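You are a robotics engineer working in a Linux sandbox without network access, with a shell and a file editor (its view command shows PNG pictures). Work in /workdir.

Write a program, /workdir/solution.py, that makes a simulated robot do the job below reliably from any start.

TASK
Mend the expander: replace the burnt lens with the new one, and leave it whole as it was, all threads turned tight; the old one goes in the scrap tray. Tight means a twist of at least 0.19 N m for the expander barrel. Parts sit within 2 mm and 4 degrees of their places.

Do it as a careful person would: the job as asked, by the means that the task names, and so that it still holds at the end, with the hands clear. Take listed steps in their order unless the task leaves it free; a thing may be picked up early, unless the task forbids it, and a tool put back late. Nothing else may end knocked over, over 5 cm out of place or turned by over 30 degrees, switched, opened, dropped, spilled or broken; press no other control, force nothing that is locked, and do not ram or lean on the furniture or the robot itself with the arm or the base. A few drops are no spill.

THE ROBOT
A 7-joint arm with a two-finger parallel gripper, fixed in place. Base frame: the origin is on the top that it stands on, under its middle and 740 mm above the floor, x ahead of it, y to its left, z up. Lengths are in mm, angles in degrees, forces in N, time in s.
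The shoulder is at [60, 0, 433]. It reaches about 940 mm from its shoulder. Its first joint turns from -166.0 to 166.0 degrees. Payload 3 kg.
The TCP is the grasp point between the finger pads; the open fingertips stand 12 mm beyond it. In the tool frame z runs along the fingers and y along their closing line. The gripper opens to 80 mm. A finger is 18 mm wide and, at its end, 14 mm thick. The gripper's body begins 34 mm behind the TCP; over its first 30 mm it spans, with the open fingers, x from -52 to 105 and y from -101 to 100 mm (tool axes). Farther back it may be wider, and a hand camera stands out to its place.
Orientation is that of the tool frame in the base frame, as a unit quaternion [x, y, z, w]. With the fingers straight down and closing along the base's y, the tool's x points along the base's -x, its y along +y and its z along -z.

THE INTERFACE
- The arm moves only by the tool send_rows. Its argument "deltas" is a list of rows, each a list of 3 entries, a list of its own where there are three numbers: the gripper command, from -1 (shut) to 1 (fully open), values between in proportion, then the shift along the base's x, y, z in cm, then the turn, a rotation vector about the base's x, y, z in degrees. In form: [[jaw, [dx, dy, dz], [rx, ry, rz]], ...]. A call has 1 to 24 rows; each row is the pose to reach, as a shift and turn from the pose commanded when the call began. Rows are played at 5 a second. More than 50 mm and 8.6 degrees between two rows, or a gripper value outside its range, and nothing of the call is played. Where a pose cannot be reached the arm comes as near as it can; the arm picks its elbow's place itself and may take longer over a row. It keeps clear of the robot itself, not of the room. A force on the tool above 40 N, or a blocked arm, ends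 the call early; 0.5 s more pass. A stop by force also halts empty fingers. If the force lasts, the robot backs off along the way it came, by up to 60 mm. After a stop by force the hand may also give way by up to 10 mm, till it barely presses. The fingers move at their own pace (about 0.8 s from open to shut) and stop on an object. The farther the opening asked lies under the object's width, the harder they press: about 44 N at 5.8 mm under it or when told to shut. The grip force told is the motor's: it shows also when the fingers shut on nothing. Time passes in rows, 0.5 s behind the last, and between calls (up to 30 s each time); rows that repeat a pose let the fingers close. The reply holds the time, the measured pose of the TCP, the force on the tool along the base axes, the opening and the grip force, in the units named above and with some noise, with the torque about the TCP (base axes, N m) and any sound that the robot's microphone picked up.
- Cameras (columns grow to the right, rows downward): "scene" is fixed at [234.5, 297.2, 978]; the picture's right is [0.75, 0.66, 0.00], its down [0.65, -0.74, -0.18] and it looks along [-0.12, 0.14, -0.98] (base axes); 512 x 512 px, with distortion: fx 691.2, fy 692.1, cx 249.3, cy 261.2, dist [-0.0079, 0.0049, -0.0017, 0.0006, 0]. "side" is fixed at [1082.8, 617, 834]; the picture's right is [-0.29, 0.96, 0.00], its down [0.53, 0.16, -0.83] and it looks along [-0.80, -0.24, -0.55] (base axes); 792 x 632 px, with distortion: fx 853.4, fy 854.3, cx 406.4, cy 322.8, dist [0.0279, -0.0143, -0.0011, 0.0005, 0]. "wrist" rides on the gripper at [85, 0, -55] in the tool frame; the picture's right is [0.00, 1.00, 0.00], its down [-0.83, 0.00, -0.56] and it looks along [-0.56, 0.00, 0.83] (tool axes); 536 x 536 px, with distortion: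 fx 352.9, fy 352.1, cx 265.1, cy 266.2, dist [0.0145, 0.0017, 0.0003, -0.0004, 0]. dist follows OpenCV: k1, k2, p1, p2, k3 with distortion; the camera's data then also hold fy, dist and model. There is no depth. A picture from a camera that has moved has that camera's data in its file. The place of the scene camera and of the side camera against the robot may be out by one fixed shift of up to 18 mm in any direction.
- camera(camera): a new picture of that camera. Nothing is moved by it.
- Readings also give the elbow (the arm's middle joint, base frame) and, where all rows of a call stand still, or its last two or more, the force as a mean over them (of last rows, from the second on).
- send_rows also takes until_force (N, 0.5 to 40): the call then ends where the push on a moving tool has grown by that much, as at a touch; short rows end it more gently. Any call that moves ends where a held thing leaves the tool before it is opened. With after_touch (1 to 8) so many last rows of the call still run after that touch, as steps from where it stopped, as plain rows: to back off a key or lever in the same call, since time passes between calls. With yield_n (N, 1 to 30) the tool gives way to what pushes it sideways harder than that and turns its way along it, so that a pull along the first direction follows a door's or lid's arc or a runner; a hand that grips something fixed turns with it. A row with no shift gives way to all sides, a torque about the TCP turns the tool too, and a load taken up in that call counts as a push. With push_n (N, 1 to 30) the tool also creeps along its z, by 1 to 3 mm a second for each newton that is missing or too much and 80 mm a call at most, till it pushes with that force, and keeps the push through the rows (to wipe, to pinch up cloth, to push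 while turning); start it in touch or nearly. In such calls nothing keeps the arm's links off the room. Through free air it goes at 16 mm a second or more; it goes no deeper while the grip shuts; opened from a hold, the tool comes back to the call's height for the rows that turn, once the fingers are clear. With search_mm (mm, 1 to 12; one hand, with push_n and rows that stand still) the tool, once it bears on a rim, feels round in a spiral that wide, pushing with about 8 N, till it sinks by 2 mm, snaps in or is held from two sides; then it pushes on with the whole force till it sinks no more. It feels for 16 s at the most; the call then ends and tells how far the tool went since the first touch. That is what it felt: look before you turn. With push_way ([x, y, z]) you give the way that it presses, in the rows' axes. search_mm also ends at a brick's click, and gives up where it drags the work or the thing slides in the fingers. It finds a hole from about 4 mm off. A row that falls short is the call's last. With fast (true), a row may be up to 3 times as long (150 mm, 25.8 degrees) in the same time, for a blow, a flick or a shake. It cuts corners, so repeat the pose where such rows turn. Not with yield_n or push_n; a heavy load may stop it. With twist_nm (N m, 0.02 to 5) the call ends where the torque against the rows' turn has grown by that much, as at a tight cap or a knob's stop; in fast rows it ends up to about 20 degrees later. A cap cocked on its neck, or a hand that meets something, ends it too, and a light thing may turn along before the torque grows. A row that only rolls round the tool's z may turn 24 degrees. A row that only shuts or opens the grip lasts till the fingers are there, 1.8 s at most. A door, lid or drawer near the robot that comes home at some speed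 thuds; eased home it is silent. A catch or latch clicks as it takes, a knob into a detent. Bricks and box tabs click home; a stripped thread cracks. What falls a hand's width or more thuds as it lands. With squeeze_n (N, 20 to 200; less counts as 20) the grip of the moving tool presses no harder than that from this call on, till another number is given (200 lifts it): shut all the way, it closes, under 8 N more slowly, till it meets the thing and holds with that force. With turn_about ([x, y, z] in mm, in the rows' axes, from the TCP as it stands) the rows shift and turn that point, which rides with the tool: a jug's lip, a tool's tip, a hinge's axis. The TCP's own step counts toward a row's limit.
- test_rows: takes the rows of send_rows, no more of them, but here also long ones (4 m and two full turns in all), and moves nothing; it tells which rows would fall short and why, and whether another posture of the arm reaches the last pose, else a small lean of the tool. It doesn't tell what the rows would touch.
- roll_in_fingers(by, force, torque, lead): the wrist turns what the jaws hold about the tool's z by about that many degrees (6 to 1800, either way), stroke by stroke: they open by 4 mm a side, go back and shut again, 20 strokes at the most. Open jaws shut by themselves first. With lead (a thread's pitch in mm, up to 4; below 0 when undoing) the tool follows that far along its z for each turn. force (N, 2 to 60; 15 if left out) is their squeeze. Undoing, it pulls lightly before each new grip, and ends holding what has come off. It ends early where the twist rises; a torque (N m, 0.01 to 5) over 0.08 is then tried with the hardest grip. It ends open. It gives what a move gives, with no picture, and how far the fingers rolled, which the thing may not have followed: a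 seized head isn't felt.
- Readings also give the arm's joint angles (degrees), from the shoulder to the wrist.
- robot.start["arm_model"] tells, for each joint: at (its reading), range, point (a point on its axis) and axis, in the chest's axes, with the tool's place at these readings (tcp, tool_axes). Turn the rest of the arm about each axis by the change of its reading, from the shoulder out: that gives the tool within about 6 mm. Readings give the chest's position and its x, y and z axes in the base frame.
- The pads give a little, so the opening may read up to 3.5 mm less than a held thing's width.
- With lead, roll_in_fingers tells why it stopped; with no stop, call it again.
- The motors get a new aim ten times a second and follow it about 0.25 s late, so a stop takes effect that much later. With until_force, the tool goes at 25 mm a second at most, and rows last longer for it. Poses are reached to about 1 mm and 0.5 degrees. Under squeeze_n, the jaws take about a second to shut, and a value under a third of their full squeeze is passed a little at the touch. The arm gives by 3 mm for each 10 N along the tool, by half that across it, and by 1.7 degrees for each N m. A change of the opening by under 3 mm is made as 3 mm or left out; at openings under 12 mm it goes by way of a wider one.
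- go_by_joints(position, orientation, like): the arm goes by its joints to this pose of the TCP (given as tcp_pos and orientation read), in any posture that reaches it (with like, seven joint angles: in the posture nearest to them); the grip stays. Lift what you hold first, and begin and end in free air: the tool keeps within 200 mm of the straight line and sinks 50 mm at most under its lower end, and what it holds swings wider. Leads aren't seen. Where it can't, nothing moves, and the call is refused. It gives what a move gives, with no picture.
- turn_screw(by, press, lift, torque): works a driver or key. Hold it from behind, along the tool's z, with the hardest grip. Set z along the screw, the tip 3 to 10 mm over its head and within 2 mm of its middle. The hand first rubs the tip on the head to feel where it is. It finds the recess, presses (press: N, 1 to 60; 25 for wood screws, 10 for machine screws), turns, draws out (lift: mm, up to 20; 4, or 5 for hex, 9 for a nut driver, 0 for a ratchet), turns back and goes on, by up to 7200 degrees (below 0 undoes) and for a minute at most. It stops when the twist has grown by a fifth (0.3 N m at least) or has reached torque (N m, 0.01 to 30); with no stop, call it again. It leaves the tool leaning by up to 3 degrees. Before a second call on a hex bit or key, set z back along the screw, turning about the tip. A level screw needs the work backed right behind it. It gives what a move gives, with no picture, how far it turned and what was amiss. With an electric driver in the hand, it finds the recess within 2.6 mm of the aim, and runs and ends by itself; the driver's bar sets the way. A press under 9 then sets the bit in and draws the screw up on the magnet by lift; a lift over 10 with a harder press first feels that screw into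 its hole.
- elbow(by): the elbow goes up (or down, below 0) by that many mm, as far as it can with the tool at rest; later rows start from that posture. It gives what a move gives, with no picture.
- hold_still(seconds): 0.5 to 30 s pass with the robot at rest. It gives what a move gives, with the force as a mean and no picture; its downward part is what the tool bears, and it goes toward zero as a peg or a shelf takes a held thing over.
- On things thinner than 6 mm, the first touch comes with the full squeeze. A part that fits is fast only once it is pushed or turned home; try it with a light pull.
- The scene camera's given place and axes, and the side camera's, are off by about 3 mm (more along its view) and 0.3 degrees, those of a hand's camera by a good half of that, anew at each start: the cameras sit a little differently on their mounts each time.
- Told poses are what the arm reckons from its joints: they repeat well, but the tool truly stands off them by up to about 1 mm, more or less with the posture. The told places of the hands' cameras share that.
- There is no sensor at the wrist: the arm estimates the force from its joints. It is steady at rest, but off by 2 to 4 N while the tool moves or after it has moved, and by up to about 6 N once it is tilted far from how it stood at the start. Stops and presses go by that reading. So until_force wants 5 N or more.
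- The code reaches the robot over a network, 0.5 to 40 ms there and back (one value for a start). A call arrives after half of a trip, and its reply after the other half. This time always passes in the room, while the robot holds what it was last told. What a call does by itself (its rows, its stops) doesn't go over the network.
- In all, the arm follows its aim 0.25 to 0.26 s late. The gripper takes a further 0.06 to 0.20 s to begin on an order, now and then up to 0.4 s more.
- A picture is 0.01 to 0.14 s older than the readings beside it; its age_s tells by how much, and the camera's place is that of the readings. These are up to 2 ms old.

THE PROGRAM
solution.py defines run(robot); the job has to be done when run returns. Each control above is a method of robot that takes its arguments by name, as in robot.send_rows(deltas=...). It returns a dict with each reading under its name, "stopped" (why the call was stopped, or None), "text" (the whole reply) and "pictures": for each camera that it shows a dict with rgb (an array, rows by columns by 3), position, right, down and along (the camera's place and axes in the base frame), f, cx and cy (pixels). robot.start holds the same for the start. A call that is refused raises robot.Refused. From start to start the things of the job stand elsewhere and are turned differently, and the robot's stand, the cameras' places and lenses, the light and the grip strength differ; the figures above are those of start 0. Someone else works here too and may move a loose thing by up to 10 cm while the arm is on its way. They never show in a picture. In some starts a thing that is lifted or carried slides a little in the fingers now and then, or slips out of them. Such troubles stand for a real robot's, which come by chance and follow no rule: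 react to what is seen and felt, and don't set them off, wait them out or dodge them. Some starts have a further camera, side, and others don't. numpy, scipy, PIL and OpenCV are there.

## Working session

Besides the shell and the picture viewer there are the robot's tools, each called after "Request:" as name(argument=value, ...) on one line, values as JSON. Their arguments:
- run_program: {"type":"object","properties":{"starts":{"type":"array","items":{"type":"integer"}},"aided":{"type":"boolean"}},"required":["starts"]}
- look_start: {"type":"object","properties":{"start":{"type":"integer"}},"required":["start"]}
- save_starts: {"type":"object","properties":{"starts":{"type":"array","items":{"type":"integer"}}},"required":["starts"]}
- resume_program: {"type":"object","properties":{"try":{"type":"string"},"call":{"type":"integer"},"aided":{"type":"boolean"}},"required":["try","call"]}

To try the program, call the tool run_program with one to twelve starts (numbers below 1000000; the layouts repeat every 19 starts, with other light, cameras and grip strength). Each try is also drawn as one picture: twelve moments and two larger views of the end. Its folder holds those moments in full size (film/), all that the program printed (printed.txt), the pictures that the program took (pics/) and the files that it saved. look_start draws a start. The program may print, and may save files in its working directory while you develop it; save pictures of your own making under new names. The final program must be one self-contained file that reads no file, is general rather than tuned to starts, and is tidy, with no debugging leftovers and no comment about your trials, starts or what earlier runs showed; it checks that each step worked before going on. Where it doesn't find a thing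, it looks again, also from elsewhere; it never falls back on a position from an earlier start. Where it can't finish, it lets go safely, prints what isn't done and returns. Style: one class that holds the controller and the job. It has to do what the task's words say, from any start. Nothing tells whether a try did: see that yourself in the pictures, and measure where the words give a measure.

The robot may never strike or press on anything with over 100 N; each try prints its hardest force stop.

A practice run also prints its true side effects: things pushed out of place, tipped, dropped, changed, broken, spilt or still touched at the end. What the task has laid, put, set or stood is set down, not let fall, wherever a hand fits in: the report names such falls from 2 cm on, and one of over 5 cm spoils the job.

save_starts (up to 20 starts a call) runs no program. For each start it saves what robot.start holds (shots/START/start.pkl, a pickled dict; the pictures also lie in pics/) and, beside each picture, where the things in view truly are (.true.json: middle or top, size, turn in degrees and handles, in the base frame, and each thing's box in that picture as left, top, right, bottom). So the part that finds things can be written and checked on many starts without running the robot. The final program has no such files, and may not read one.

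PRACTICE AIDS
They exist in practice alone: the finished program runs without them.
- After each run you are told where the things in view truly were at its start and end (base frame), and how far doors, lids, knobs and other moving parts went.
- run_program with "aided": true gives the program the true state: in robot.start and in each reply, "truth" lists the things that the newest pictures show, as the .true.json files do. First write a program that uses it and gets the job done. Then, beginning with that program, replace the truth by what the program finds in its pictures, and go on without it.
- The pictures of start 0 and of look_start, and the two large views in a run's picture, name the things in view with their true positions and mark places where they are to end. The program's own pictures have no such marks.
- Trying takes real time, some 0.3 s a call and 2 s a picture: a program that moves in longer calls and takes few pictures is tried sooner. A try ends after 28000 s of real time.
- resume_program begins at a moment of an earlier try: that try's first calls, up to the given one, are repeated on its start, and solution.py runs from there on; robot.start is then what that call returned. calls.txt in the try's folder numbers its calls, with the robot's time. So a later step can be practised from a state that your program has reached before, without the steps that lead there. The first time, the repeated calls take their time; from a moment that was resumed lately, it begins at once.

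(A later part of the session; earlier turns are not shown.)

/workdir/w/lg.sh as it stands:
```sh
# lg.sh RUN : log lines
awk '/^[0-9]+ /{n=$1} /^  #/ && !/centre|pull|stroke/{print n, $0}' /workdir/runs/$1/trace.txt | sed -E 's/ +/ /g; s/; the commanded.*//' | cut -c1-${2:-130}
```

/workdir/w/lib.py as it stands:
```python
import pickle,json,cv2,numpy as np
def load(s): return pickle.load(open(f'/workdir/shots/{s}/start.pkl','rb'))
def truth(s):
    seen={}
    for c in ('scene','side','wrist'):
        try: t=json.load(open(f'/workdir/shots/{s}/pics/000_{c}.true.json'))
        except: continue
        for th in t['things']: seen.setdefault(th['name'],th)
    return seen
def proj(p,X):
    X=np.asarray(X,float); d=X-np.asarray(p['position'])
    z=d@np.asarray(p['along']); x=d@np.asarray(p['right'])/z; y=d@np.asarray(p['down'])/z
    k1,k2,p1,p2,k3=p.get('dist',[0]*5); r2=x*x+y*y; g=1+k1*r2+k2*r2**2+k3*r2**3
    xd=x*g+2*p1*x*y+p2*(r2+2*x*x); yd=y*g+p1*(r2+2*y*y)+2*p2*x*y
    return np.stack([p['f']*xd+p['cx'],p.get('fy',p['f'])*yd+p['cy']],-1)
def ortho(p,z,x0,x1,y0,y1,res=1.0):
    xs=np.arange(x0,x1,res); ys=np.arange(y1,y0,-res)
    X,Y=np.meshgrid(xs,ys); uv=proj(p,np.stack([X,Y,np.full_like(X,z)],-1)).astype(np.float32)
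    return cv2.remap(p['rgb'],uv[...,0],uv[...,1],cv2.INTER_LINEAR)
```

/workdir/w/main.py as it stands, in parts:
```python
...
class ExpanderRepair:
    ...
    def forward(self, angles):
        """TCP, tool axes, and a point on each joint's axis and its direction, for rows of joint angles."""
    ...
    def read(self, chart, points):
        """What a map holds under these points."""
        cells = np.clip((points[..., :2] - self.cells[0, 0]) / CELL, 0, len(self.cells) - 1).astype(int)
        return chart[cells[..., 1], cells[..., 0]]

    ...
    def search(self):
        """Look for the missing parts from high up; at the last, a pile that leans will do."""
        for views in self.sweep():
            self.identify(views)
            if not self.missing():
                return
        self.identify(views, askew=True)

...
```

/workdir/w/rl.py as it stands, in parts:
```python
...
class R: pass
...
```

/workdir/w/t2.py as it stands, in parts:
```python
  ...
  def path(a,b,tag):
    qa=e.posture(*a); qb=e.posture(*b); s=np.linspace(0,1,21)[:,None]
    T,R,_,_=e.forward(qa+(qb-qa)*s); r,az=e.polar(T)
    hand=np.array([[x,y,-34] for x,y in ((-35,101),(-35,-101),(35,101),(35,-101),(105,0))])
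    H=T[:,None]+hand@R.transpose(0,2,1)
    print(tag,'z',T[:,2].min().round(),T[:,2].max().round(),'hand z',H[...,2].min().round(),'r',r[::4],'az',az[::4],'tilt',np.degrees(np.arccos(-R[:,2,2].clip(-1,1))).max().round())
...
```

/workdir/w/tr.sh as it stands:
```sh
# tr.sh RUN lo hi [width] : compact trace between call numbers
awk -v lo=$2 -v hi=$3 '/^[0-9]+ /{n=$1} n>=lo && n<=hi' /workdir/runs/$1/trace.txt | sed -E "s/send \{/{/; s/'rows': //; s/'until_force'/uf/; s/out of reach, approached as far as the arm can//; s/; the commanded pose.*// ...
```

```bash
cd /workdir; sh w/lg.sh 039_start62 | head -20; sh w/tr.sh 039_start62 17 34 200; echo; sh w/tr.sh 039_start57 60 112 170
```

```text
18 # calibrated [128.7 266. ] 0.68 [-0.2 -0.39 -2.77]
108 # hold barrel -2.5 [ 0. 0. -57.6]
110 # lowered barrel [236.1 356.01 0. ] -0.3
120 # inspect spacer [129.42 266.63 50. ] [0. 0. 0.] 0.0
126 # inspect spacer [129.42 266.63 50. ] [0. 0. 0.] 0.0
131 # inspect spacer [129.42 266.63 50. ] [0. 0. 0.] 0.0
136 # inspect spacer [129.42 266.63 50. ] [0. 0. 0.] 0.0
136 # MISHAP the spacer could not be taken where it was
147 # identified ('burnt lens',) [194.2 289.5 0. ]
155 # identified ('pressure ring',) [161.47 419.78 0. ]
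163 # identified ('spacer',) [167.92 340.33 0. ]
163 # stock () {('new lens',): array([ 61.97, 332.01, 0. ]), ('barrel',): array([236.22, 355.45, 0. ]), ('burnt lens',): array([19
163 # MISHAP not found standing upright: output lens
191 # stock () {('new lens',): array([ 62.09, 332.22, 0. ]), ('barrel',): array([236.22, 355.45, 0. ]), ('burnt lens',): array([19
191 # MISHAP not found standing upright: output lens
219 # stock () {('new lens',): array([ 62.21, 332.02, 0. ]), ('barrel',): array([236.22, 355.45, 0. ]), ('burnt lens',): array([19
219 # MISHAP not found standing upright: output lens
247 # stock () {('new lens',): array([ 61.12, 332.26, 0. ]), ('barrel',): array([236.22, 355.45, 0. ]), ('burnt lens',): array([19
247 # Traceback (most recent call last):
17 {(7,1.0,[-0.1,-0.2,0.0],[0.1,-0.4,49.4])} R40 t25.1 p[129.0,263.8,136.9] yaw 134.5 tilt 0.1 F[0.6,-0.3,-1.6] w80.0 0.1 q[90,21,-24,148,-143,-14,-102]  
18 camera []
  # calibrated [128.7 266. ] 0.68 [-0.2  -0.39 -2.77]
19 {(2,0.68,[0.0,0.0,0.0])} R44 t26.7 p[129.0,263.9,137.0] yaw 134.2 tilt 0.1 F[0.7,-0.5,-1.7] w67.0 0.1 q[89,21,-24,148,-143,-14,-102]  
20 go_b {} R45 t28.6 p[128.6,265.9,136.6] yaw 85.2 tilt 0.1 F[0.2,-0.2,-0.2] w67.0 0.1 q[88,21,-22,147,-146,-14,-50]  
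21 {uf: 8,(10,0.68,[0.1,0.1,-49.1])} R47 t31.1 p[129.0,266.2,88.2] yaw 85.4 tilt 0.2 F[-0.3,-0.6,0.9] w67.0 0.0 q[73,29,-8,145,-143,-6,-55]  
22 {(3,0.68,[0.0,0.0,0.0],[-0.0,-0.1,-52.6])} R49 t32.4 p[129.0,266.2,88.0] yaw 32.6 tilt 0.3 F[0.4,-1.3,-0.8] w67.0 0.1 q[64,27,-4,151,-119,-2,-33]  
23 {(1,0.68,[-0.3,-0.2,-0.5])} R50 t33.1 p[129.3,266.3,87.9] yaw 32.6 tilt 0.1 F[0.4,-1.1,-1.5] w67.0 0.1 q[64,27,-4,151,-119,-2,-33]  
24 {'squeeze_n': 40,(2,-1.0,[0.0,0.0,0.0])} R53 t34.9 p[128.6,266.2,87.1] yaw 33.8 tilt 0.1 F[1.4,-4.3,-1.1] w52.9 41.7 q[64,27,-4,151,-119,-2,-33]  
25 {(6,-1.0,[0.0,0.0,0.0],[0.2,0.1,104.0])} R54 t35.8 p[128.7,266.1,86.9] yaw 38.1 tilt 0.1 F[-7.9,-0.3,12.4] w52.9 42.4 q[65,27,-5,151,-120,-2,-36] stopped in row 2: the force on the tool passed its 
26 {(2,np.float64(0.62),[0.0,0.0,0.0])} R56 t37.3 p[128.8,265.8,86.7] yaw 38.2 tilt 0.3 F[-0.1,-0.7,-0.2] w64.9 0.0 q[65,27,-5,151,-120,-3,-36]  
27 {(1,np.float64(0.62),[0.0,0.0,0.0],[-0.0,-0.0,-5.4])} R57 t38.0 p[128.8,265.7,87.3] yaw 32.9 tilt 0.3 F[2.1,0.4,-0.2] w64.9 0.0 q[64,27,-4,151,-118,-2,-34]  
28 {(1,np.float64(0.62),[1.2,1.8,0.2])} R57 t38.7 p[129.3,267.9,87.0] yaw 32.9 tilt 0.3 F[0.7,0.3,-0.6] w64.9 0.0 q[65,27,-5,151,-117,-2,-35]  
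29 {'squeeze_n': 40,(2,-1.0,[0.0,0.0,0.0])} R59 t39.8 p[129.4,266.6,86.7] yaw 33.2 tilt 0.3 F[9.3,-9.6,-16.7] w53.5 41.7 q[64,27,-4,151,-118,-2,-34]  
30 {(6,-1.0,[0.0,0.0,0.0],[-0.5,0.1,104.6])} R62 t41.5 p[129.3,266.6,86.8] yaw 137.5 tilt 0.3 F[-3.7,-7.7,13.5] w52.9 39.2 q[74,29,-8,145,-143,-6,-107]  
31 {(2,np.float64(0.62),[0.0,0.0,0.0])} R65 t43.4 p[129.3,266.6,86.7] yaw 137.3 tilt 0.3 F[0.5,0.0,0.7] w64.9 0.0 q[74,29,-8,145,-143,-6,-107]  
32 {(6,np.float64(0.62),[0.0,0.0,0.0],[0.0,-0.5,-104.5])} R67 t45.1 p[129.4,267.3,87.6] yaw 32.4 tilt 0.2 F[-0.4,0.7,0.4] w64.9 0.1 q[52,26,5,154,-108,2,-47]  
33 {(1,np.float64(0.62),[-0.0,-0.7,0.2])} R67 t45.8 p[129.9,266.9,87.7] yaw 33.4 tilt 0.2 F[-0.4,1.0,0.0] w64.9 0.2 q[52,26,4,154,-108,2,-48]  
34 {'squeeze_n': 40,(2,-1.0,[0.0,0.0,0.0])} R69 t47.4 p[130.0,267.0,87.6] yaw 33.4 tilt 0.2 F[-1.8,3.6,0.7] w53.8 41.7 q[52,26,5,154,-108,2,-48]  

60 {(9,-1.0,[0.0,0.0,0.0],[0.7,0.0,170.0])} R144 t99.6 p[93.3,301.8,91.6] yaw 175.9 tilt 0.6 F[-0.9,-0.5,8.2] w53.9 40.8 q[90,29,-20,147,-112,-11,-170]  
61 {(2,np.float64(0.65),[0.0,0.0,0.0])} R145 t100.9 p[94.2,302.5,90.6] yaw 175.9 tilt 0.6 F[-0.3,0.7,0.0] w65.8 0.1 q[90,30,-20,147,-112,-11,-170]  
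62 {(9,np.float64(0.65),[0.0,0.0,0.0],[-1.7,-0.3,-170.0])} R148 t103.2 p[93.6,302.0,90.4] yaw 5.6 tilt 0.8 F[-0.1,-1.3,0.0] w65.8 0.1 q[100,31,-30,152,-91,-16,-20]  
63 {(1,np.float64(0.65),[0.1,-0.3,0.9])} R148 t104.0 p[93.4,302.3,91.6] yaw 6.4 tilt 0.3 F[0.5,0.3,-0.8] w65.8 0.0 q[100,30,-30,152,-91,-14,-20]  
64 {'squeeze_n': 40,(2,-1.0,[0.0,0.0,0.0])} R150 t105.6 p[93.4,301.8,92.0] yaw 6.4 tilt 0.3 F[-0.7,2.0,0.1] w53.2 40.8 q[100,30,-30,152,-91,-14,-20]  
65 {(5,-1.0,[0.0,0.0,0.0],[-0.3,0.1,84.4])} R153 t107.1 p[93.7,300.8,92.3] yaw 90.6 tilt 0.3 F[-7.8,-1.3,-0.3] w52.9 39.6 q[90,30,-17,143,-130,-11,-64]  
66 {uf: 9,(5,-1.0,[0.0,0.0,7.0])} R155 t107.7 p[93.6,300.7,92.2] yaw 90.8 tilt 0.3 F[5.6,-0.2,-0.6] w52.9 39.4 q[90,30,-17,143,-130,-11,-64] stopped in row 1: FORCE
67 {(2,np.float64(0.62),[0.0,0.0,0.0])} R157 t109.3 p[93.7,300.8,92.2] yaw 90.6 tilt 0.2 F[-1.0,-0.6,-1.4] w65.0 0.2 q[89,30,-17,143,-130,-11,-64]  
68 {(4,np.float64(0.62),[0.0,0.0,0.0],[0.0,-0.2,-64.8])} R158 t110.6 p[93.4,302.3,92.3] yaw 25.7 tilt 0.6 F[-1.2,1.1,-0.1] w65.0 0.1 q[101,31,-30,149,-101,-15,-28]  
69 {(1,np.float64(0.62),[0.3,-0.6,-0.8])} R159 t111.3 p[93.5,301.2,91.3] yaw 26.0 tilt 0.1 F[-0.9,-0.8,-0.8] w65.0 0.1 q[91,28,-21,151,-99,-10,-34]  
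70 {'squeeze_n': 40,(2,-1.0,[0.0,0.0,0.0])} R161 t113.1 p[93.6,301.7,91.5] yaw 25.9 tilt 0.2 F[-5.9,-2.5,22.8] w53.2 41.2 q[91,28,-21,151,-99,-10,-34]  
71 {(1,-1.0,[-0.0,-0.0,-1.5])} R163 t113.8 p[93.3,301.6,91.4] yaw 26.0 tilt 0.2 F[-2.1,2.5,-0.6] w53.1 40.8 q[90,28,-21,151,-99,-9,-34]  
72 {(2,-1.0,[0.0,0.0,0.0],[0.1,0.0,-20.2])} R165 t114.8 p[93.0,301.6,90.8] yaw 6.0 tilt 0.3 F[-5.0,3.1,28.9] w52.9 39.8 q[82,27,-13,152,-97,-6,-18]  
73 {(2,np.float64(0.62),[0.0,0.0,0.0])} R167 t117.2 p[92.9,301.6,90.6] yaw 6.0 tilt 0.3 F[-1.7,0.8,0.3] w65.0 0.1 q[82,27,-14,152,-97,-6,-18]  
74 {(1,np.float64(0.62),[0.0,0.0,0.0])} R168 t117.9 p[93.5,301.1,89.5] yaw 5.8 tilt 0.3 F[-0.9,0.3,1.0] w65.0 0.0 q[81,27,-13,152,-98,-6,-17]  
75 {(1,np.float64(0.62),[0.2,0.6,1.9])} R169 t118.8 p[94.1,301.6,92.0] yaw 5.8 tilt 0.2 F[-1.5,-0.5,0.4] w65.0 0.1 q[85,26,-17,155,-85,-7,-30]  
76 {'squeeze_n': 40,(2,-1.0,[0.0,0.0,0.0])} R171 t120.4 p[94.2,301.6,92.2] yaw 5.8 tilt 0.1 F[-0.8,12.5,-15.5] w52.9 40.8 q[85,26,-16,155,-84,-7,-31]  
77 {(5,-1.0,[0.0,0.0,0.0],[0.2,0.0,85.0])} R175 t121.9 p[93.7,301.7,92.0] yaw 91.1 tilt 0.3 F[-1.6,6.8,1.5] w52.9 41.1 q[79,26,-11,153,-92,-5,-109]  
78 {uf: 9,(5,-1.0,[0.0,0.0,7.0])} R176 t122.7 p[93.8,302.6,91.7] yaw 91.1 tilt 0.3 F[0.8,-2.8,14.6] w52.8 40.8 q[79,26,-11,153,-93,-5,-108] stopped in row 1: FORCE
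79 {(2,np.float64(0.62),[0.0,0.0,0.0])} R180 t124.8 p[93.9,302.5,91.7] yaw 91.0 tilt 0.3 F[0.5,-0.4,0.5] w64.8 0.1 q[79,26,-11,153,-92,-5,-109]  
80 {(4,np.float64(0.62),[0.0,0.0,0.0],[-0.0,0.4,-65.1])} R181 t126.2 p[93.9,301.5,91.9] yaw 25.5 tilt 0.0 F[-1.1,0.7,-1.7] w64.8 0.0 q[79,26,-11,154,-90,-5,-46]  
81 {(1,np.float64(0.62),[-0.2,0.2,-0.4])} R181 t126.9 p[93.9,301.6,91.8] yaw 25.8 tilt 0.0 F[-0.8,1.0,-1.5] w64.8 0.0 q[79,26,-11,154,-90,-5,-46]  
82 {'squeeze_n': 40,(2,-1.0,[0.0,0.0,0.0])} R184 t128.2 p[94.4,302.3,92.0] yaw 26.2 tilt 0.6 F[-0.8,0.4,-0.5] w53.2 41.4 q[79,26,-11,153,-93,-5,-44]  
83 {(1,-1.0,[-0.0,-0.0,-1.5])} R185 t128.9 p[94.4,302.1,92.0] yaw 26.2 tilt 0.7 F[-0.1,0.6,13.9] w53.2 41.2 q[78,26,-11,153,-94,-5,-42]  
84 {(2,-1.0,[0.0,0.0,0.0],[-0.2,0.2,-20.4])} R187 t129.8 p[94.2,301.9,91.7] yaw 5.7 tilt 0.5 F[-2.2,6.5,3.7] w53.2 40.7 q[75,26,-8,153,-93,-4,-23]  
85 {(2,np.float64(0.63),[0.0,0.0,0.0])} R189 t131.4 p[94.1,301.9,91.7] yaw 5.7 tilt 0.3 F[0.5,0.6,-1.0] w65.1 0.0 q[75,26,-8,153,-92,-3,-24]  
86 {(1,np.float64(0.63),[0.0,0.0,0.0])} R190 t132.1 p[94.0,301.7,90.1] yaw 5.7 tilt 0.3 F[0.2,0.2,-0.6] w65.1 0.0 q[75,26,-7,153,-94,-3,-23]  
87 {(1,np.float64(0.63),[-0.3,-0.0,1.3])} R190 t132.8 p[94.1,301.6,91.0] yaw 5.7 tilt 0.3 F[0.2,0.3,-0.9] w65.1 0.0 q[75,26,-8,153,-93,-3,-24]  
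88 {'squeeze_n': 40,(2,-1.0,[0.0,0.0,0.0])} R193 t134.6 p[93.3,301.4,90.8] yaw 5.8 tilt 0.2 F[1.1,-9.5,20.3] w52.9 40.8 q[75,26,-8,154,-90,-3,-27]  
89 {(5,-1.0,[0.0,0.0,0.0],[0.2,0.2,85.0])} R196 t135.8 p[93.9,302.0,90.9] yaw 33.1 tilt 0.3 F[1.2,-10.7,33.5] w52.9 40.3 q[74,25,-6,154,-89,-3,-55] stopped in row 4: the 
90 {uf: 9,(5,-1.0,[0.0,0.0,7.0])} R198 t136.4 p[93.8,302.0,91.2] yaw 33.0 tilt 0.3 F[-2.7,9.1,-20.6] w52.6 38.4 q[74,25,-6,154,-88,-3,-56] stopped in row 1: FORCE
91 {(2,np.float64(0.61),[0.0,0.0,0.0])} R200 t137.5 p[93.8,302.0,91.1] yaw 33.0 tilt 0.2 F[-0.8,0.4,1.2] w64.8 0.1 q[74,25,-6,154,-89,-3,-56]  
92 {(1,np.float64(0.61),[0.0,0.0,0.0],[-0.0,-0.0,-7.1])} R200 t138.2 p[93.8,302.1,91.2] yaw 26.0 tilt 0.2 F[-0.1,0.8,0.4] w64.8 0.1 q[74,25,-6,154,-89,-3,-48]  
93 {(1,np.float64(0.61),[-0.1,-0.4,0.3])} R201 t138.9 p[93.8,302.1,91.1] yaw 25.9 tilt 0.3 F[-0.2,0.8,0.3] w64.8 0.1 q[74,25,-6,154,-89,-3,-48]  
94 {'squeeze_n': 40,(2,-1.0,[0.0,0.0,0.0])} R204 t140.8 p[94.0,302.1,91.1] yaw 25.9 tilt 0.3 F[-1.2,2.0,1.2] w53.5 40.7 q[74,25,-6,154,-88,-3,-49]  
95 {(1,-1.0,[-0.0,-0.0,-1.5])} R205 t141.5 p[94.1,302.1,91.1] yaw 25.9 tilt 0.2 F[-2.5,10.4,-10.5] w53.5 41.0 q[74,25,-7,154,-89,-3,-48]  
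96 {(2,-1.0,[0.0,0.0,0.0],[-0.1,-0.0,-20.0])} R207 t142.4 p[94.2,301.9,90.9] yaw 5.7 tilt 0.3 F[-3.6,8.5,-0.4] w53.5 41.3 q[73,25,-6,154,-90,-2,-27]  
97 {(2,np.float64(0.64),[0.0,0.0,0.0])} R210 t143.9 p[94.3,301.9,90.8] yaw 5.8 tilt 0.2 F[0.3,1.0,-0.1] w65.5 0.2 q[73,26,-6,154,-91,-2,-27]  
98 {(1,np.float64(0.64),[0.0,0.0,0.0])} R210 t144.6 p[94.5,301.8,89.8] yaw 5.8 tilt 0.2 F[0.0,1.1,0.2] w65.5 0.1 q[73,26,-6,153,-91,-2,-26]  
99 {(1,np.float64(0.64),[-0.8,-0.1,1.6])} R211 t145.3 p[92.6,301.8,91.9] yaw 5.8 tilt 0.4 F[-1.4,1.0,-0.5] w65.5 0.1 q[73,25,-5,154,-88,-2,-29]  
100 {'squeeze_n': 40,(2,-1.0,[0.0,0.0,0.0])} R213 t146.7 p[93.1,301.8,91.8] yaw 5.8 tilt 0.2 F[-3.1,2.9,-0.5] w53.5 40.9 q[73,25,-5,154,-89,-2,-27]  
101 {(5,-1.0,[0.0,0.0,0.0],[-0.2,0.2,85.0])} R216 t148.2 p[93.6,301.6,91.7] yaw 90.6 tilt 0.2 F[2.7,-3.4,14.0] w53.5 40.8 q[75,25,-7,154,-92,-3,-110]  
102 {uf: 9,(5,-1.0,[0.0,0.0,7.0])} R218 t149.8 p[93.4,301.5,98.3] yaw 90.5 tilt 0.1 F[0.2,1.5,-2.7] w53.5 40.8 q[73,23,-6,156,-84,-2,-117]  
  # pull -64.66 6.6 [ 93.68 301.68]
103 {(4,-1.0,[0.0,0.0,71.4])} R222 t152.0 p[93.2,302.0,170.4] yaw 90.6 tilt 0.1 F[0.4,-0.4,-2.2] w53.5 40.5 q[29,1,52,172,-7,7,-181]  
104 go_b {} R229 t155.9 p[178.9,312.4,177.9] yaw 34.7 tilt 11.2 F[-1.9,0.7,-1.7] w53.5 40.7 q[43,7,8,164,-75,-4,-87]  
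105 go_by_joints REFUSED it found no way there; nothing moved
106 go_b {} R233 t157.7 p[174.6,269.7,167.9] yaw 17.6 tilt 9.4 F[-0.9,0.8,-2.2] w53.5 41.0 q[61,10,-15,160,-109,-10,-40]  
107 go_b {} R236 t159.6 p[211.9,187.6,169.1] yaw 0.1 tilt 0.2 F[-0.8,-0.4,-2.2] w53.5 41.0 q[81,13,-39,155,-147,-16,10]  
108 test_rows {(8,-1.0,[0.2,0.3,-114.6])} every row is in reach
109 camera []
  # hold barrel 1.5 [  0.    0.  -57.7]
110 {uf: 8,(21,-1.0,[0.2,0.3,-100.4])} R244 t164.6 p[212.3,188.1,69.2] yaw 0.2 tilt 0.2 F[0.4,-0.3,-1.4] w53.4 40.6 q[33,30,3,151,-140,2,-3]  
111 {uf: 6,(13,-1.0,[-0.2,-0.2,-15.0])} R248 t167.6 p[212.4,188.4,57.5] yaw -0.3 tilt 0.3 F[-0.5,-1.6,0.9] w53.4 40.9 q[32,33,4,150,-140,3,-3] stopped in row 12: FORCE
  # lowered barrel [212.1 187.9   0. ] -0.2
112 {(2,np.float64(0.64),[0.0,0.0,0.0])} R250 t169.1 p[212.5,188.4,57.5] yaw -0.3 tilt 0.3 F[-0.5,-1.4,1.1] w65.4 0.1 q[32,33,4,150,-140,3,-3]  
```

```bash
cd /workdir; sh w/tr.sh 039_start62 96 110 260; sed -n 60,110p runs/039_start62/calls.txt | head -0
```

```text
96 {(2,np.float64(0.64),[0.0,0.0,0.0])} R194 t138.7 p[129.3,267.0,91.6] yaw 85.4 tilt 0.0 F[-0.1,0.1,0.7] w65.7 0.0 q[57,25,0,154,-109,0,-98]  
97 {(3,np.float64(0.64),[0.0,0.0,0.0],[0.0,0.0,-52.6])} R195 t139.8 p[129.1,266.4,91.2] yaw 32.5 tilt 0.2 F[-2.0,0.0,0.1] w65.7 0.0 q[43,25,12,156,-106,5,-50]  
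98 {(1,np.float64(0.64),[0.3,0.2,0.2])} R196 t140.4 p[130.0,266.7,91.3] yaw 32.9 tilt 0.4 F[-1.3,0.1,0.2] w65.7 0.0 q[43,25,12,156,-106,5,-51]  
99 {'squeeze_n': 40,(2,-1.0,[0.0,0.0,0.0])} R199 t141.8 p[129.8,267.0,91.3] yaw 33.0 tilt 0.2 F[-0.5,-4.9,17.9] w52.9 41.8 q[43,25,12,156,-106,5,-51]  
100 {(3,-1.0,[0.0,0.0,0.0],[0.1,-0.2,52.3])} R201 t142.8 p[129.6,266.8,91.6] yaw 85.5 tilt 0.4 F[-2.1,-0.6,0.7] w52.7 42.0 q[55,25,2,154,-110,1,-97]  
101 {uf: 9,(5,-1.0,[0.0,0.0,7.0])} R204 t144.4 p[129.7,267.1,98.1] yaw 85.4 tilt 0.3 F[1.1,-1.1,-2.2] w52.7 42.2 q[57,23,0,155,-107,0,-100]  
  # pull -29.87 6.5 [129.42 266.63]
102 {(4,-1.0,[0.0,0.0,71.5])} R209 t146.2 p[129.4,266.4,170.1] yaw 85.2 tilt 0.3 F[1.2,0.2,-2.9] w52.7 41.8 q[118,21,-55,151,-130,-23,-66]  
103 go_by_joints REFUSED it found no way there; nothing moved
104 go_b {} R216 t147.5 p[148.2,342.8,161.7] yaw 63.5 tilt 10.7 F[0.1,-2.1,-1.8] w52.7 41.7 q[100,18,-38,151,-104,-13,-73]  
105 go_b {} R220 t149.0 p[209.1,378.0,164.8] yaw 39.7 tilt 14.2 F[1.6,1.0,-1.8] w52.7 42.1 q[84,15,-25,153,-69,-4,-89]  
106 go_b {} R225 t151.3 p[236.2,356.5,169.6] yaw 3.7 tilt 0.1 F[-0.4,-0.4,-2.9] w52.7 41.6 q[62,10,1,155,0,14,-119]  
107 test_rows {(8,-1.0,[-0.1,-0.5,-115.1])} every row is in reach
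108 camera []
  # hold barrel -2.5 [  0.    0.  -57.6]
109 {uf: 8,(21,-1.0,[-0.1,-0.5,-101.0])} R235 t156.3 p[236.3,355.6,68.5] yaw 3.8 tilt 0.1 F[1.3,-0.6,-2.5] w52.7 41.3 q[62,31,0,150,-2,-1,-118]  
110 {uf: 6,(13,-1.0,[-0.2,0.4,-14.4])} R240 t159.4 p[236.2,356.3,57.3] yaw 3.9 tilt 0.0 F[-0.4,1.2,-0.6] w52.7 41.4 q[63,33,0,149,-3,-2,-117] stopped in row 13: FORCE
  # lowered barrel [236.1  356.01   0.  ] -0.3
```

```bash
cd /workdir; cat > w/dip.py <<'E'
exec(open('/workdir/w/rl.py').read())
import re
res=[]
for d in sum([sorted(glob.glob(f'/workdir/runs/{p}_start*')) for p in sys.argv[1:]],[]):
    name=os.path.basename(d); L=pickle.load(open(d+'/log.pkl','rb'))
    r=R(); r.start=load(int(name.split('start')[1])%19); e=ExpanderRepair(r)
    tr=open(d+'/trace.txt').read(); ax=np.array(re.search(r'calibrated \[([^]]*)\]',tr).group(1).split(),float)
    frc={int(m[0]):float(m[1]) for m in re.findall(r'^(\d+) go_b.* w[\d.]+ ([\d.]+) q',tr,re.M)}
    for n,nm,a,b,w in L['path']:
        if nm!='go_by_joints': continue
        q=np.linspace(a,b,40); t,T,_,_=e.forward(q); held=frc[n]>5
        hang,rad=(57.5,27) if held and w>50 else (26,21) if held else (12,0)
        pts=np.array([[rad*np.cos(u),rad*np.sin(u),hang] for u in np.arange(0,6.28,.4)]+[[x,s*(w/2+o),12] for x in(-9,9) for s in(-1,1) for o in (0,16)])
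        if not held: pts=pts[-8:]
        W=t[:,None]+np.einsum('nij,pj->npi',T,pts)
        near=np.linalg.norm(W[...,:2]-ax,axis=2)<21+4
        res.append((name,n,'B' if hang>50 else 'L' if held else '-',W[...,2].min(),W[...,2][near].min() if near.any() else 999,min(t[0,2],t[-1,2])-t[:,2].min(),np.degrees(np.arccos(-T[:,2,2].clip(-1,1))).max()))
for k in 'BL-':
    s=[x for x in res if x[2]==k]; print(k,len(s))
    print('  lowest near axis',[(x[0][4:],x[1],round(x[4])) for x in sorted(s,key=lambda x:x[4])[:8]])
    print('  lowest',[(x[0][4:],x[1],round(x[3]),round(x[5]),round(x[6])) for x in sorted(s,key=lambda x:x[3])[:8]])
E
python3 w/dip.py 039 038 028
```

```text
B 100
  lowest near axis [('start62', 104, 102), ('start6', 185, 103), ('start5', 96, 104), ('start43', 96, 104), ('start6', 70, 105), ('start7', 218, 105), ('start45', 204, 105), ('start43', 208, 105)]
  lowest [('start62', 105, 100, 0, 14), ('start62', 104, 100, 0, 11), ('start6', 185, 102, 2, 13), ('start5', 96, 102, 1, 11), ('start6', 184, 103, 0, 17), ('start5', 97, 103, 0, 15), ('start62', 106, 103, 0, 14), ('start6', 70, 103, 1, 13)]
L 342
  lowest near axis [('start8', 110, 103), ('start39', 129, 103), ('start1', 139, 103), ('start0', 110, 103), ('start57', 148, 103), ('start9', 144, 104), ('start4', 110, 104), ('start47', 110, 104)]
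  lowest [('start47', 88, 98, 1, 19), ('start47', 156, 98, 2, 18), ('start47', 89, 98, 0, 27), ('start47', 155, 99, 0, 26), ('start4', 110, 100, 1, 13), ('start4', 111, 100, 0, 19), ('start5', 140, 101, 1, 12), ('start5', 141, 101, 0, 17)]
- 694
  lowest near axis [('start41', 151, 112), ('start54', 142, 113), ('start51', 140, 114), ('start1', 149, 115), ('start55', 140, 115), ('start45', 143, 115), ('start45', 191, 115), ('start0', 149, 115)]
  lowest [('start4', 122, 106, 6, 17), ('start41', 151, 108, 5, 15), ('start4', 121, 109, 0, 17), ('start47', 143, 109, 9, 26), ('start45', 143, 110, 4, 13), ('start41', 104, 110, 6, 16), ('start45', 104, 110, 5, 14), ('start42', 122, 110, 5, 17)]
```

```bash
cd /workdir; ls w w/p; wc -l w/p/*; cat w/build.sh; cat w/p/0head.py w/p/3arm.py w/p/4room.py w/p/5move.py
```

```text
w:
a.png
aim.py
b.png
base.py
build.sh
c1.py
cyc.py
dev.py
dip.py
drop.py
drop2.py
e.py
ed.py
exp.sh
k2.py
k3.py
kin.py
kin0.py
lg.sh
lib.py
m2.py
m_scene.png
m_side.png
m_wrist.png
main.py
mkstate.py
mont.py
moved.py
p
p_old1
plate.py
res.sh
rl.py
s1.py
sheet.py
sm.sh
t1.py
t2.py
t3.py
t4.py
t5.py
t6.py
t7.py
tr.py
tr.sh

w/p:
0head.py
1geo.py
2see.py
3arm.py
4room.py
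5move.py
6find.py
7job.py
   74 w/p/0head.py
   44 w/p/1geo.py
  140 w/p/2see.py
   31 w/p/3arm.py
   96 w/p/4room.py
  122 w/p/5move.py
  150 w/p/6find.py
  286 w/p/7job.py
  943 total
cd /workdir; cat w/p/*.py > w/main.py; cat w/main.py w/dev.py > solution.py; python3 -m py_compile solution.py
"""Replace the burnt lens of the beam expander and screw its barrel tight again.

Lengths are in mm and angles in degrees. A load is a tuple of parts that stand on one another,
lowest first; its place is the middle of its foot. The hand's yaw is the heading of its camera side.
An InterruptedError is a mishap, after which the robot takes stock and goes on; other errors end the job.
"""
from contextlib import suppress
from itertools import takewhile

import cv2
import numpy as np
from scipy.spatial.transform import Rotation

# seat: height of the foot in the expander; grip: height of the TCP over the foot;
# band: a colour that runs round the part, and the height of its lower edge over the foot
PARTS = {
    "burnt lens": dict(colour="red", radius=21, height=18, seat=37, grip=18.7, band=("red", 5)),
    "new lens": dict(colour="red", radius=21, height=18, seat=37, grip=18.7, band=("red", 5)),
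    "spacer": dict(colour="green", radius=21, height=29, seat=50, grip=26, band=("green", 5)),
    "output lens": dict(colour="blue", radius=21, height=18, seat=74, grip=18.7, band=("blue", 5)),
    "pressure ring": dict(colour="gold", radius=21, height=15, seat=87, grip=18.7, band=("gold", 5)),
    "barrel": dict(colour="black", radius=27.5, height=77, seat=30, grip=57.5, band=("yellow", 14.5)),
}
BURNT, NEW, BARREL = ("burnt lens",), ("new lens",), ("barrel",)
PILE = ("spacer", "output lens", "pressure ring")
WHOLE = NEW + PILE + BARREL
LOADS = [BURNT, NEW, BARREL] + [PILE[low:high] for low in range(3) for high in range(low + 1, 4)]
SPIGOT = 5
THREAD_TURN, PITCH, FIRM_TWIST = 1440, 1, 0.5
TRAY_SIDES, TRAY_RIM, TRAY_FLOOR = (100, 110), 25, 4
# hue, and the saturations at which the likeness begins and is full, with the table as white
COLOURS = {"red": (-10, 0.1, 0.5), "green": (148, 0.1, 0.35), "blue": (-130, 0.4, 0.75),
           "gold": (41, 0.15, 0.5), "yellow": (52, 0.15, 0.4)}
# blocks (x, y, turn, half length, half width, rounding, top): the robot's mounting plate and its column
ROBOT_BLOCKS = [(-20, 40, 0, 170, 170, 0, 100), (60, 0, 0, 0, 0, 95, 500)]
# rough joint angles for a hand straight ahead with yaw 0, within CLOSE_REACH of the shoulder and beyond
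CLOSE_POSTURE, FAR_POSTURE = (10, 25, -20, 155, -148, 0, -40), (0, 10, 0, 150, 0, 20, -180)
CLOSE_REACH = 330
TRAVEL_HEIGHT, LOOK_HEIGHT, SURVEY_HEIGHT = 135, 30, 400
FINGERTIP, SQUEEZE = 12, 40
CELL, MAP_REACH = 2.0, 700
UP = np.array([0.0, 0.0, 1.0])


class ExpanderRepair:
    def __init__(self, robot):
        self.robot, self.now = robot, robot.start
        self.jaw = min(robot.start["width"] / 40 - 1, 1.0)
        model, chest = robot.start["arm_model"], np.array(robot.start["chest axes"], float)
        self.zero, self.limits = np.array(model["at"]), np.array(model["range"])
        self.pivots = model["point"] @ chest + robot.start["chest position"]
        self.axes = model["axis"] @ chest
        self.axes /= np.linalg.norm(self.axes, axis=1, keepdims=True)
        self.tcp_zero, self.tool_zero = model["tcp"] @ chest + robot.start["chest position"], self.tool
        self.shoulder = self.pivots[0, :2]
        self.cells = self.shoulder + np.dstack(np.meshgrid(*[np.arange(-MAP_REACH, MAP_REACH, CELL)] * 2))
        self.table_colour = None
        self.mount = np.zeros(3)    # how far the wrist camera sits off its told place
        self.table_map = None       # for each cell, how far it lies inside the bare table
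        self.air_map = None         # and how far it lies from the things that are not tracked
        self.axis = None            # the expander's
        self.tray = None            # x, y, turn
        self.places = {}            # of the loads that stand about loose
        self.seen = set()           # those of them that the newest picture shows
        self.moved = False          # whether it shows something away from where it was
        self.stacked = BURNT + PILE + BARREL    # the parts in the expander
        self.wound = THREAD_TURN    # how far the barrel is screwed on
        self.stroke_start = None    # TCP and yaw at which the last stroke on it began
        self.tight = False          # whether it has been tightened again
        self.held = None
        self.hang = np.zeros(3)     # the held load's foot from the TCP: along the yaw, to its left, up
        self.yaws = {}              # the yaw at which each load was last taken or put
        self.cramped = []           # places and yaws at which the arm would meet itself

    # ---- the arm's postures ----

    def forward(self, angles):
        """TCP, tool axes, and a point on each joint's axis and its direction, for rows of joint angles."""
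        turn, shift = np.tile(np.eye(3), (len(angles), 1, 1)), np.zeros((len(angles), 3))
        pivots, axes = [], []
        for pivot, axis, change in zip(self.pivots, self.axes, (angles - self.zero).T):
            pivots.append(turn @ pivot + shift)
            axes.append(turn @ axis)
            turn = turn @ Rotation.from_rotvec(np.outer(change, axis), degrees=True).as_matrix()
            shift = pivots[-1] - turn @ pivot
        return turn @ self.tcp_zero + shift, turn @ self.tool_zero, np.stack(pivots, 1), np.stack(axes, 1)

    def posture(self, place, yaw, lean=0.0):
        """Joint angles for a pose. Close to the robot the wrist has to stand beyond the hand."""
        reach, bearing = self.polar(place)
        angles = np.array(CLOSE_POSTURE if reach < CLOSE_REACH and not lean else FAR_POSTURE, float)
        angles[[0, 6]] += bearing, bearing - yaw
        for _ in range(40):
            tcp, tool, pivots, axes = (value[0] for value in self.forward(angles[None]))
            miss = np.r_[place - tcp, 200 * Rotation.from_matrix(self.upright(yaw, lean) @ tool.T).as_rotvec()]
            slopes = np.hstack([np.cross(axes, tcp - pivots), 200 * axes])
            slopes[4] = 0
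            step = np.degrees(slopes @ np.linalg.solve(slopes.T @ slopes + 25 * np.eye(6), miss))
            angles += step / max(1, abs(step).max() / 15)
            if abs(step).max() < 0.02:
                break
        middle = self.limits[6].mean()
        angles[6] = middle + self.wrap(angles[6] - middle)
        return angles

    # ---- room for the hand ----

    def blocks(self, load, place):
        """What may be in the way when the hand has the load at that place."""
        blocks = ROBOT_BLOCKS + [(*stand[:2], 0, 0, 0, PARTS[other[0]]["radius"], stand[2] + self.height(other))
                                 for other, stand in self.places.items() if other != load]
        if self.apart(place, self.axis) > 20:
            top = max([42] + [self.seat((part,))[2] + PARTS[part]["height"] for part in self.stacked])
            blocks += [(*self.axis, 0, 0, 0, 62, 14), (*self.axis, 0, 0, 0, 27, top)]
        if self.in_tray(place):
            return blocks + [(*(self.tray[:2] + 69 * self.heading(turn)), turn, 20, 90, 0, TRAY_RIM)
                             for turn in self.tray[2] + np.arange(0, 360, 90)]
        return blocks + [(*self.tray, 54, 54, 0, TRAY_RIM)]

    @staticmethod
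    def clearance(points, blocks):
        """How far each point is beside or above the nearest block."""
        least = np.full(points.shape[:-1], np.inf)
        for x, y, turn, length, width, rounding, top in blocks:
            local = (points[..., 0] - x + 1j * (points[..., 1] - y)) * np.exp(-1j * np.radians(turn))
            out = np.array([abs(local.real) - length, abs(local.imag) - width])
            beside = np.hypot(*np.maximum(out, 0)) + np.minimum(out.max(0), 0) - rounding
            least = np.minimum(least, np.maximum(beside, points[..., 2] - top))
        return least

    def read(self, chart, points):
        """What a map holds under these points."""
        cells = np.clip((points[..., :2] - self.cells[0, 0]) / CELL, 0, len(self.cells) - 1).astype(int)
        return chart[cells[..., 1], cells[..., 0]]

    def opening(self, load):
        return 2 * PARTS[load[0]]["radius"] + 12

    def room(self, load, place, yaws, aside=0.0):
        """For each yaw, the hand's clearance from the known things and from the table's unknown ones.

        aside moves the TCP off the load's axis towards the camera. A yaw that joint 7 lacks has no room.
        """
        half = self.opening(load) / 2
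        fingers = [(x, side * (half + out), up) for x in (-9, 9) for side in (-1, 1)
                   for out, up in ((0, -FINGERTIP), (16, -FINGERTIP), (23, 0), (28, 9))]
        body = [(x, y, 34) for x in (-28, 0, 28) for y in np.linspace(-101, 101, 17)]
        fittings = [(x, y, 34) for x in (-52, 60, 82, 105) for y in (-20, 0, 20)]
        tcp = place + UP * PARTS[load[0]]["grip"]
        points = np.array([tcp + self.turned(np.array(fingers + body + fittings) + [aside, 0, 0], yaw) for yaw in yaws])
        known = self.clearance(points, self.blocks(load, place)).min(1)
        roll = self.posture(tcp, 0)[6] - yaws - self.limits[6].mean()
        known[abs(self.wrap(roll)) > np.ptp(self.limits[6]) / 2 - 20] = -100
        for other, yaw in self.cramped:
            known[(abs(self.wrap(yaws - yaw)) < 15) & (self.apart(place, other) < 20)] = -100
        return known, self.read(self.air_map, points).min(1)

    def stance(self, load, place, aside=0.0):
        """The best yaw for the hand with the load at that place, and its two clearances there."""
        usual = self.polar(place)[1] - (0 if self.polar(place)[0] < CLOSE_REACH else 60)
        turns = np.arange(-180, 180, 3.0)
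        yaws = self.yaws.get(load, usual) + turns
        known, unknown = self.room(load, place, yaws, aside)
        scores = np.minimum(known, 15) - 30 * (known < 2) + 0.3 * np.clip(unknown, -40, 15) - 0.02 * abs(turns)
        best = scores.argmax()
        return yaws[best], known[best], unknown[best]

    def aside(self, load):
        """How far off the load's axis to grip: the robot's plate may leave little room at the expander."""
        return 0 if self.stance(load, self.seat(load))[1] > 8 else 5

    def stroke(self):
        """The widest span of yaws, short of half a turn, through which the hand can turn the barrel."""
        tcp = self.seat(BARREL) + UP * PARTS["barrel"]["grip"]
        yaws = self.posture(tcp, 0)[6] - self.limits[6].mean() + np.arange(-180, 180, 3.0)
        known, unknown = self.room(BARREL, self.seat(BARREL), yaws)
        span = max(np.split(yaws, np.flatnonzero((known < 4) | (unknown < -20))), key=len)[1:]
        if len(span) < 10:
            raise RuntimeError("the hand has no room to turn the barrel")
        half = min(np.ptp(span) / 2, 85)
        return span.mean() - half, span.mean() + half

    def parking(self, load):
        """A bare spot near the expander that leaves the hand room there and at everything else."""
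        spots = self.cells[::6, ::6].reshape(-1, 2)
        spots = np.c_[spots, np.zeros(len(spots))]
        spots = spots[(self.read(self.table_map, spots) > 45)
                      & (self.clearance(spots, self.blocks(load, self.shoulder)) > 40)]
        reach, bearing = self.polar(spots)
        wrists = spots[:, :2] + np.where(reach < CLOSE_REACH, 90, -90)[:, None] * self.heading(bearing)
        shortfalls = [140 - self.apart(spots, self.axis), 125 - self.apart(spots, self.tray), 235 - reach,
                      75 - self.read(self.table_map, spots), 110 - self.read(self.air_map, spots),
                      100 - self.read(self.air_map, wrists),
                      *[145 - self.apart(spots, stand) for stand in self.places.values()]]
        costs = np.square(np.maximum(shortfalls, 0)).sum(0) + 2 * self.apart(spots, self.axis)
        costs += 200 * ((reach < CLOSE_REACH) != (self.polar(self.axis)[0] < CLOSE_REACH))
        for spot in spots[np.argsort(costs)[:300]]:
            if min(self.stance(load, spot)[1:]) > 10:
                return spot
        raise RuntimeError("there is no free spot on the table")

    # ---- moving ----

    @property
    def tcp(self):
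        return np.array(self.now["tcp_pos"], float)

    @property
    def tool(self):
        return Rotation.from_quat(self.now["orientation"]).as_matrix()

    @property
    def yaw(self):
        return np.degrees(np.arctan2(self.tool[0, 1], -self.tool[1, 1]))

    def rows(self, shift, turn, count):
        count = int(np.clip(np.ceil(count), 1, 24))
        return [[self.jaw, (np.multiply(shift, share) / 10).tolist(), np.multiply(turn, share).tolist()]
                for share in np.arange(1, count + 1) / count]

    def note(self, reply):
        """Keep a move's readings, and break off the work at hand if the load has left the fingers."""
        self.now = reply
        if self.held and (reply["width"] < 34 or "left the tool" in (reply["stopped"] or "")):
            load, self.held = self.held, None
            raise InterruptedError(f"the {load[0]} has slipped out of the fingers")

    def send(self, shift=(0, 0, 0), turn=(0, 0, 0), count=1, **options):
        """Shift and turn the hand in so many even rows. Returns whether the move ended early."""
        self.note(self.robot.send_rows(deltas=self.rows(shift, turn, count), **options))
        return bool(self.now["stopped"]) or "out of reach" in self.now["text"]

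    def reaches(self, place):
        """Whether the hand can go straight there without the arm meeting itself."""
        rows = self.rows(place - self.tcp, (0, 0, 0), np.linalg.norm(place - self.tcp) / 15)
        return "every row is in reach" in self.robot.test_rows(deltas=rows)["text"]

    def move(self, place, yaw, step=25.0, **options):
        """Go straight to a near pose with the fingers down."""
        shift = place - self.tcp
        turn = Rotation.from_matrix(self.upright(yaw) @ self.tool.T).as_rotvec(degrees=True)
        return self.send(shift, turn, max(np.linalg.norm(shift) / step, np.linalg.norm(turn) / 8), **options)

    def roll(self, yaw, step=20.0, **options):
        """Roll the hand about its own axis to that yaw."""
        angle = self.wrap(yaw - self.yaw)
        return self.send(turn=-angle * self.tool[:, 2], count=abs(angle) / step, **options)

    def set_jaws(self, width, **options):
        self.jaw = width / 40 - 1
        self.send(count=2, **options)

    def rise(self, height):
        """Lift the hand straight up, rolling it where joint 7 runs out. A load that is held back is set down again."""
        start = self.tcp
        for _ in range(3):
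            way = height - self.tcp[2]
            if way < 3 or not self.send(way * UP, count=way / 20):
                return
            if self.now["stopped"]:
                break
            self.roll(self.yaw + 25 * np.sign(self.now["joint angles"][6] - self.limits[6].mean()))
        if self.held and self.touch(start - 6 * UP, self.yaw):
            self.release()
        raise InterruptedError("the hand was held back on its way up")

    def swing(self, goal, splits=3):
        """Go by the joints to these angles; a way that is refused is tried again in halves."""
        tcp, tool, _, _ = self.forward(goal[None])
        try:
            self.note(self.robot.go_by_joints(position=tcp[0].tolist(), like=goal.tolist(),
                                              orientation=Rotation.from_matrix(tool[0]).as_quat().tolist()))
        except self.robot.Refused:
            if not splits:
                raise
            self.swing((goal + self.now["joint angles"]) / 2, splits - 1)
            self.swing(goal, splits - 1)
        if self.now["stopped"]:
            raise InterruptedError("the arm met something on its way")

    def travel(self, place, yaw, lean=0.0):
        """Go through free air. Where the wrist changes sides, a waypoint keeps the hand on its way."""
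        goal = self.posture(place, yaw, lean)
        if abs(goal[4] - self.now["joint angles"][4]) > 80:
            halfway = (goal + self.now["joint angles"]) / 2
            halfway[0] += self.polar((place + self.tcp) / 2)[1] - self.polar(self.forward(halfway[None])[0][0])[1]
            self.swing(halfway)
        self.swing(goal)

    def hover(self, load, place, yaw):
        """Lift the hand over everything on the table and take it above the place."""
        height = max(TRAVEL_HEIGHT, place[2] + self.height(load) + LOOK_HEIGHT)
        if self.held:
            height = max(TRAVEL_HEIGHT, 112 - self.hang[2])
        self.rise(height)
        if self.tcp[2] > 2 * TRAVEL_HEIGHT:
            self.overlook(self.polar(place)[1])
        self.travel(np.r_[place[:2], height], yaw)

    def station(self, load, place, aside):
        """Take the hand above the place, at a yaw at which it can come down there. Returns the yaw."""
        for _ in range(8):
            yaw, known, _ = self.stance(load, place, aside)
            if known < 0:
                break
            grip = place + self.turned(np.array([aside, 0, PARTS[load[0]]["grip"]]), yaw)
            with suppress(self.robot.Refused):
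                self.hover(load, np.r_[grip[:2], place[2]], yaw)
                if self.reaches(grip - 3 * UP):
                    return yaw
            self.cramped.append((place, yaw))
        raise RuntimeError(f"the hand has no room for the {load[0]}")

    def overlook(self, bearing):
        """Take the hand high up, with its camera looking down on the table at that bearing."""
        self.travel(np.r_[self.shoulder + 380 * self.heading(bearing), SURVEY_HEIGHT], bearing + 180, lean=20)

    def touch(self, place, yaw):
        """Come down gently to a little under the place. Returns whether something was met."""
        if self.tcp[2] > place[2] + 12 and self.move(place + 11 * UP, yaw, step=5, until_force=8):
            return True
        return self.move(place - 3.5 * UP, yaw, step=1.2, until_force=6)
```

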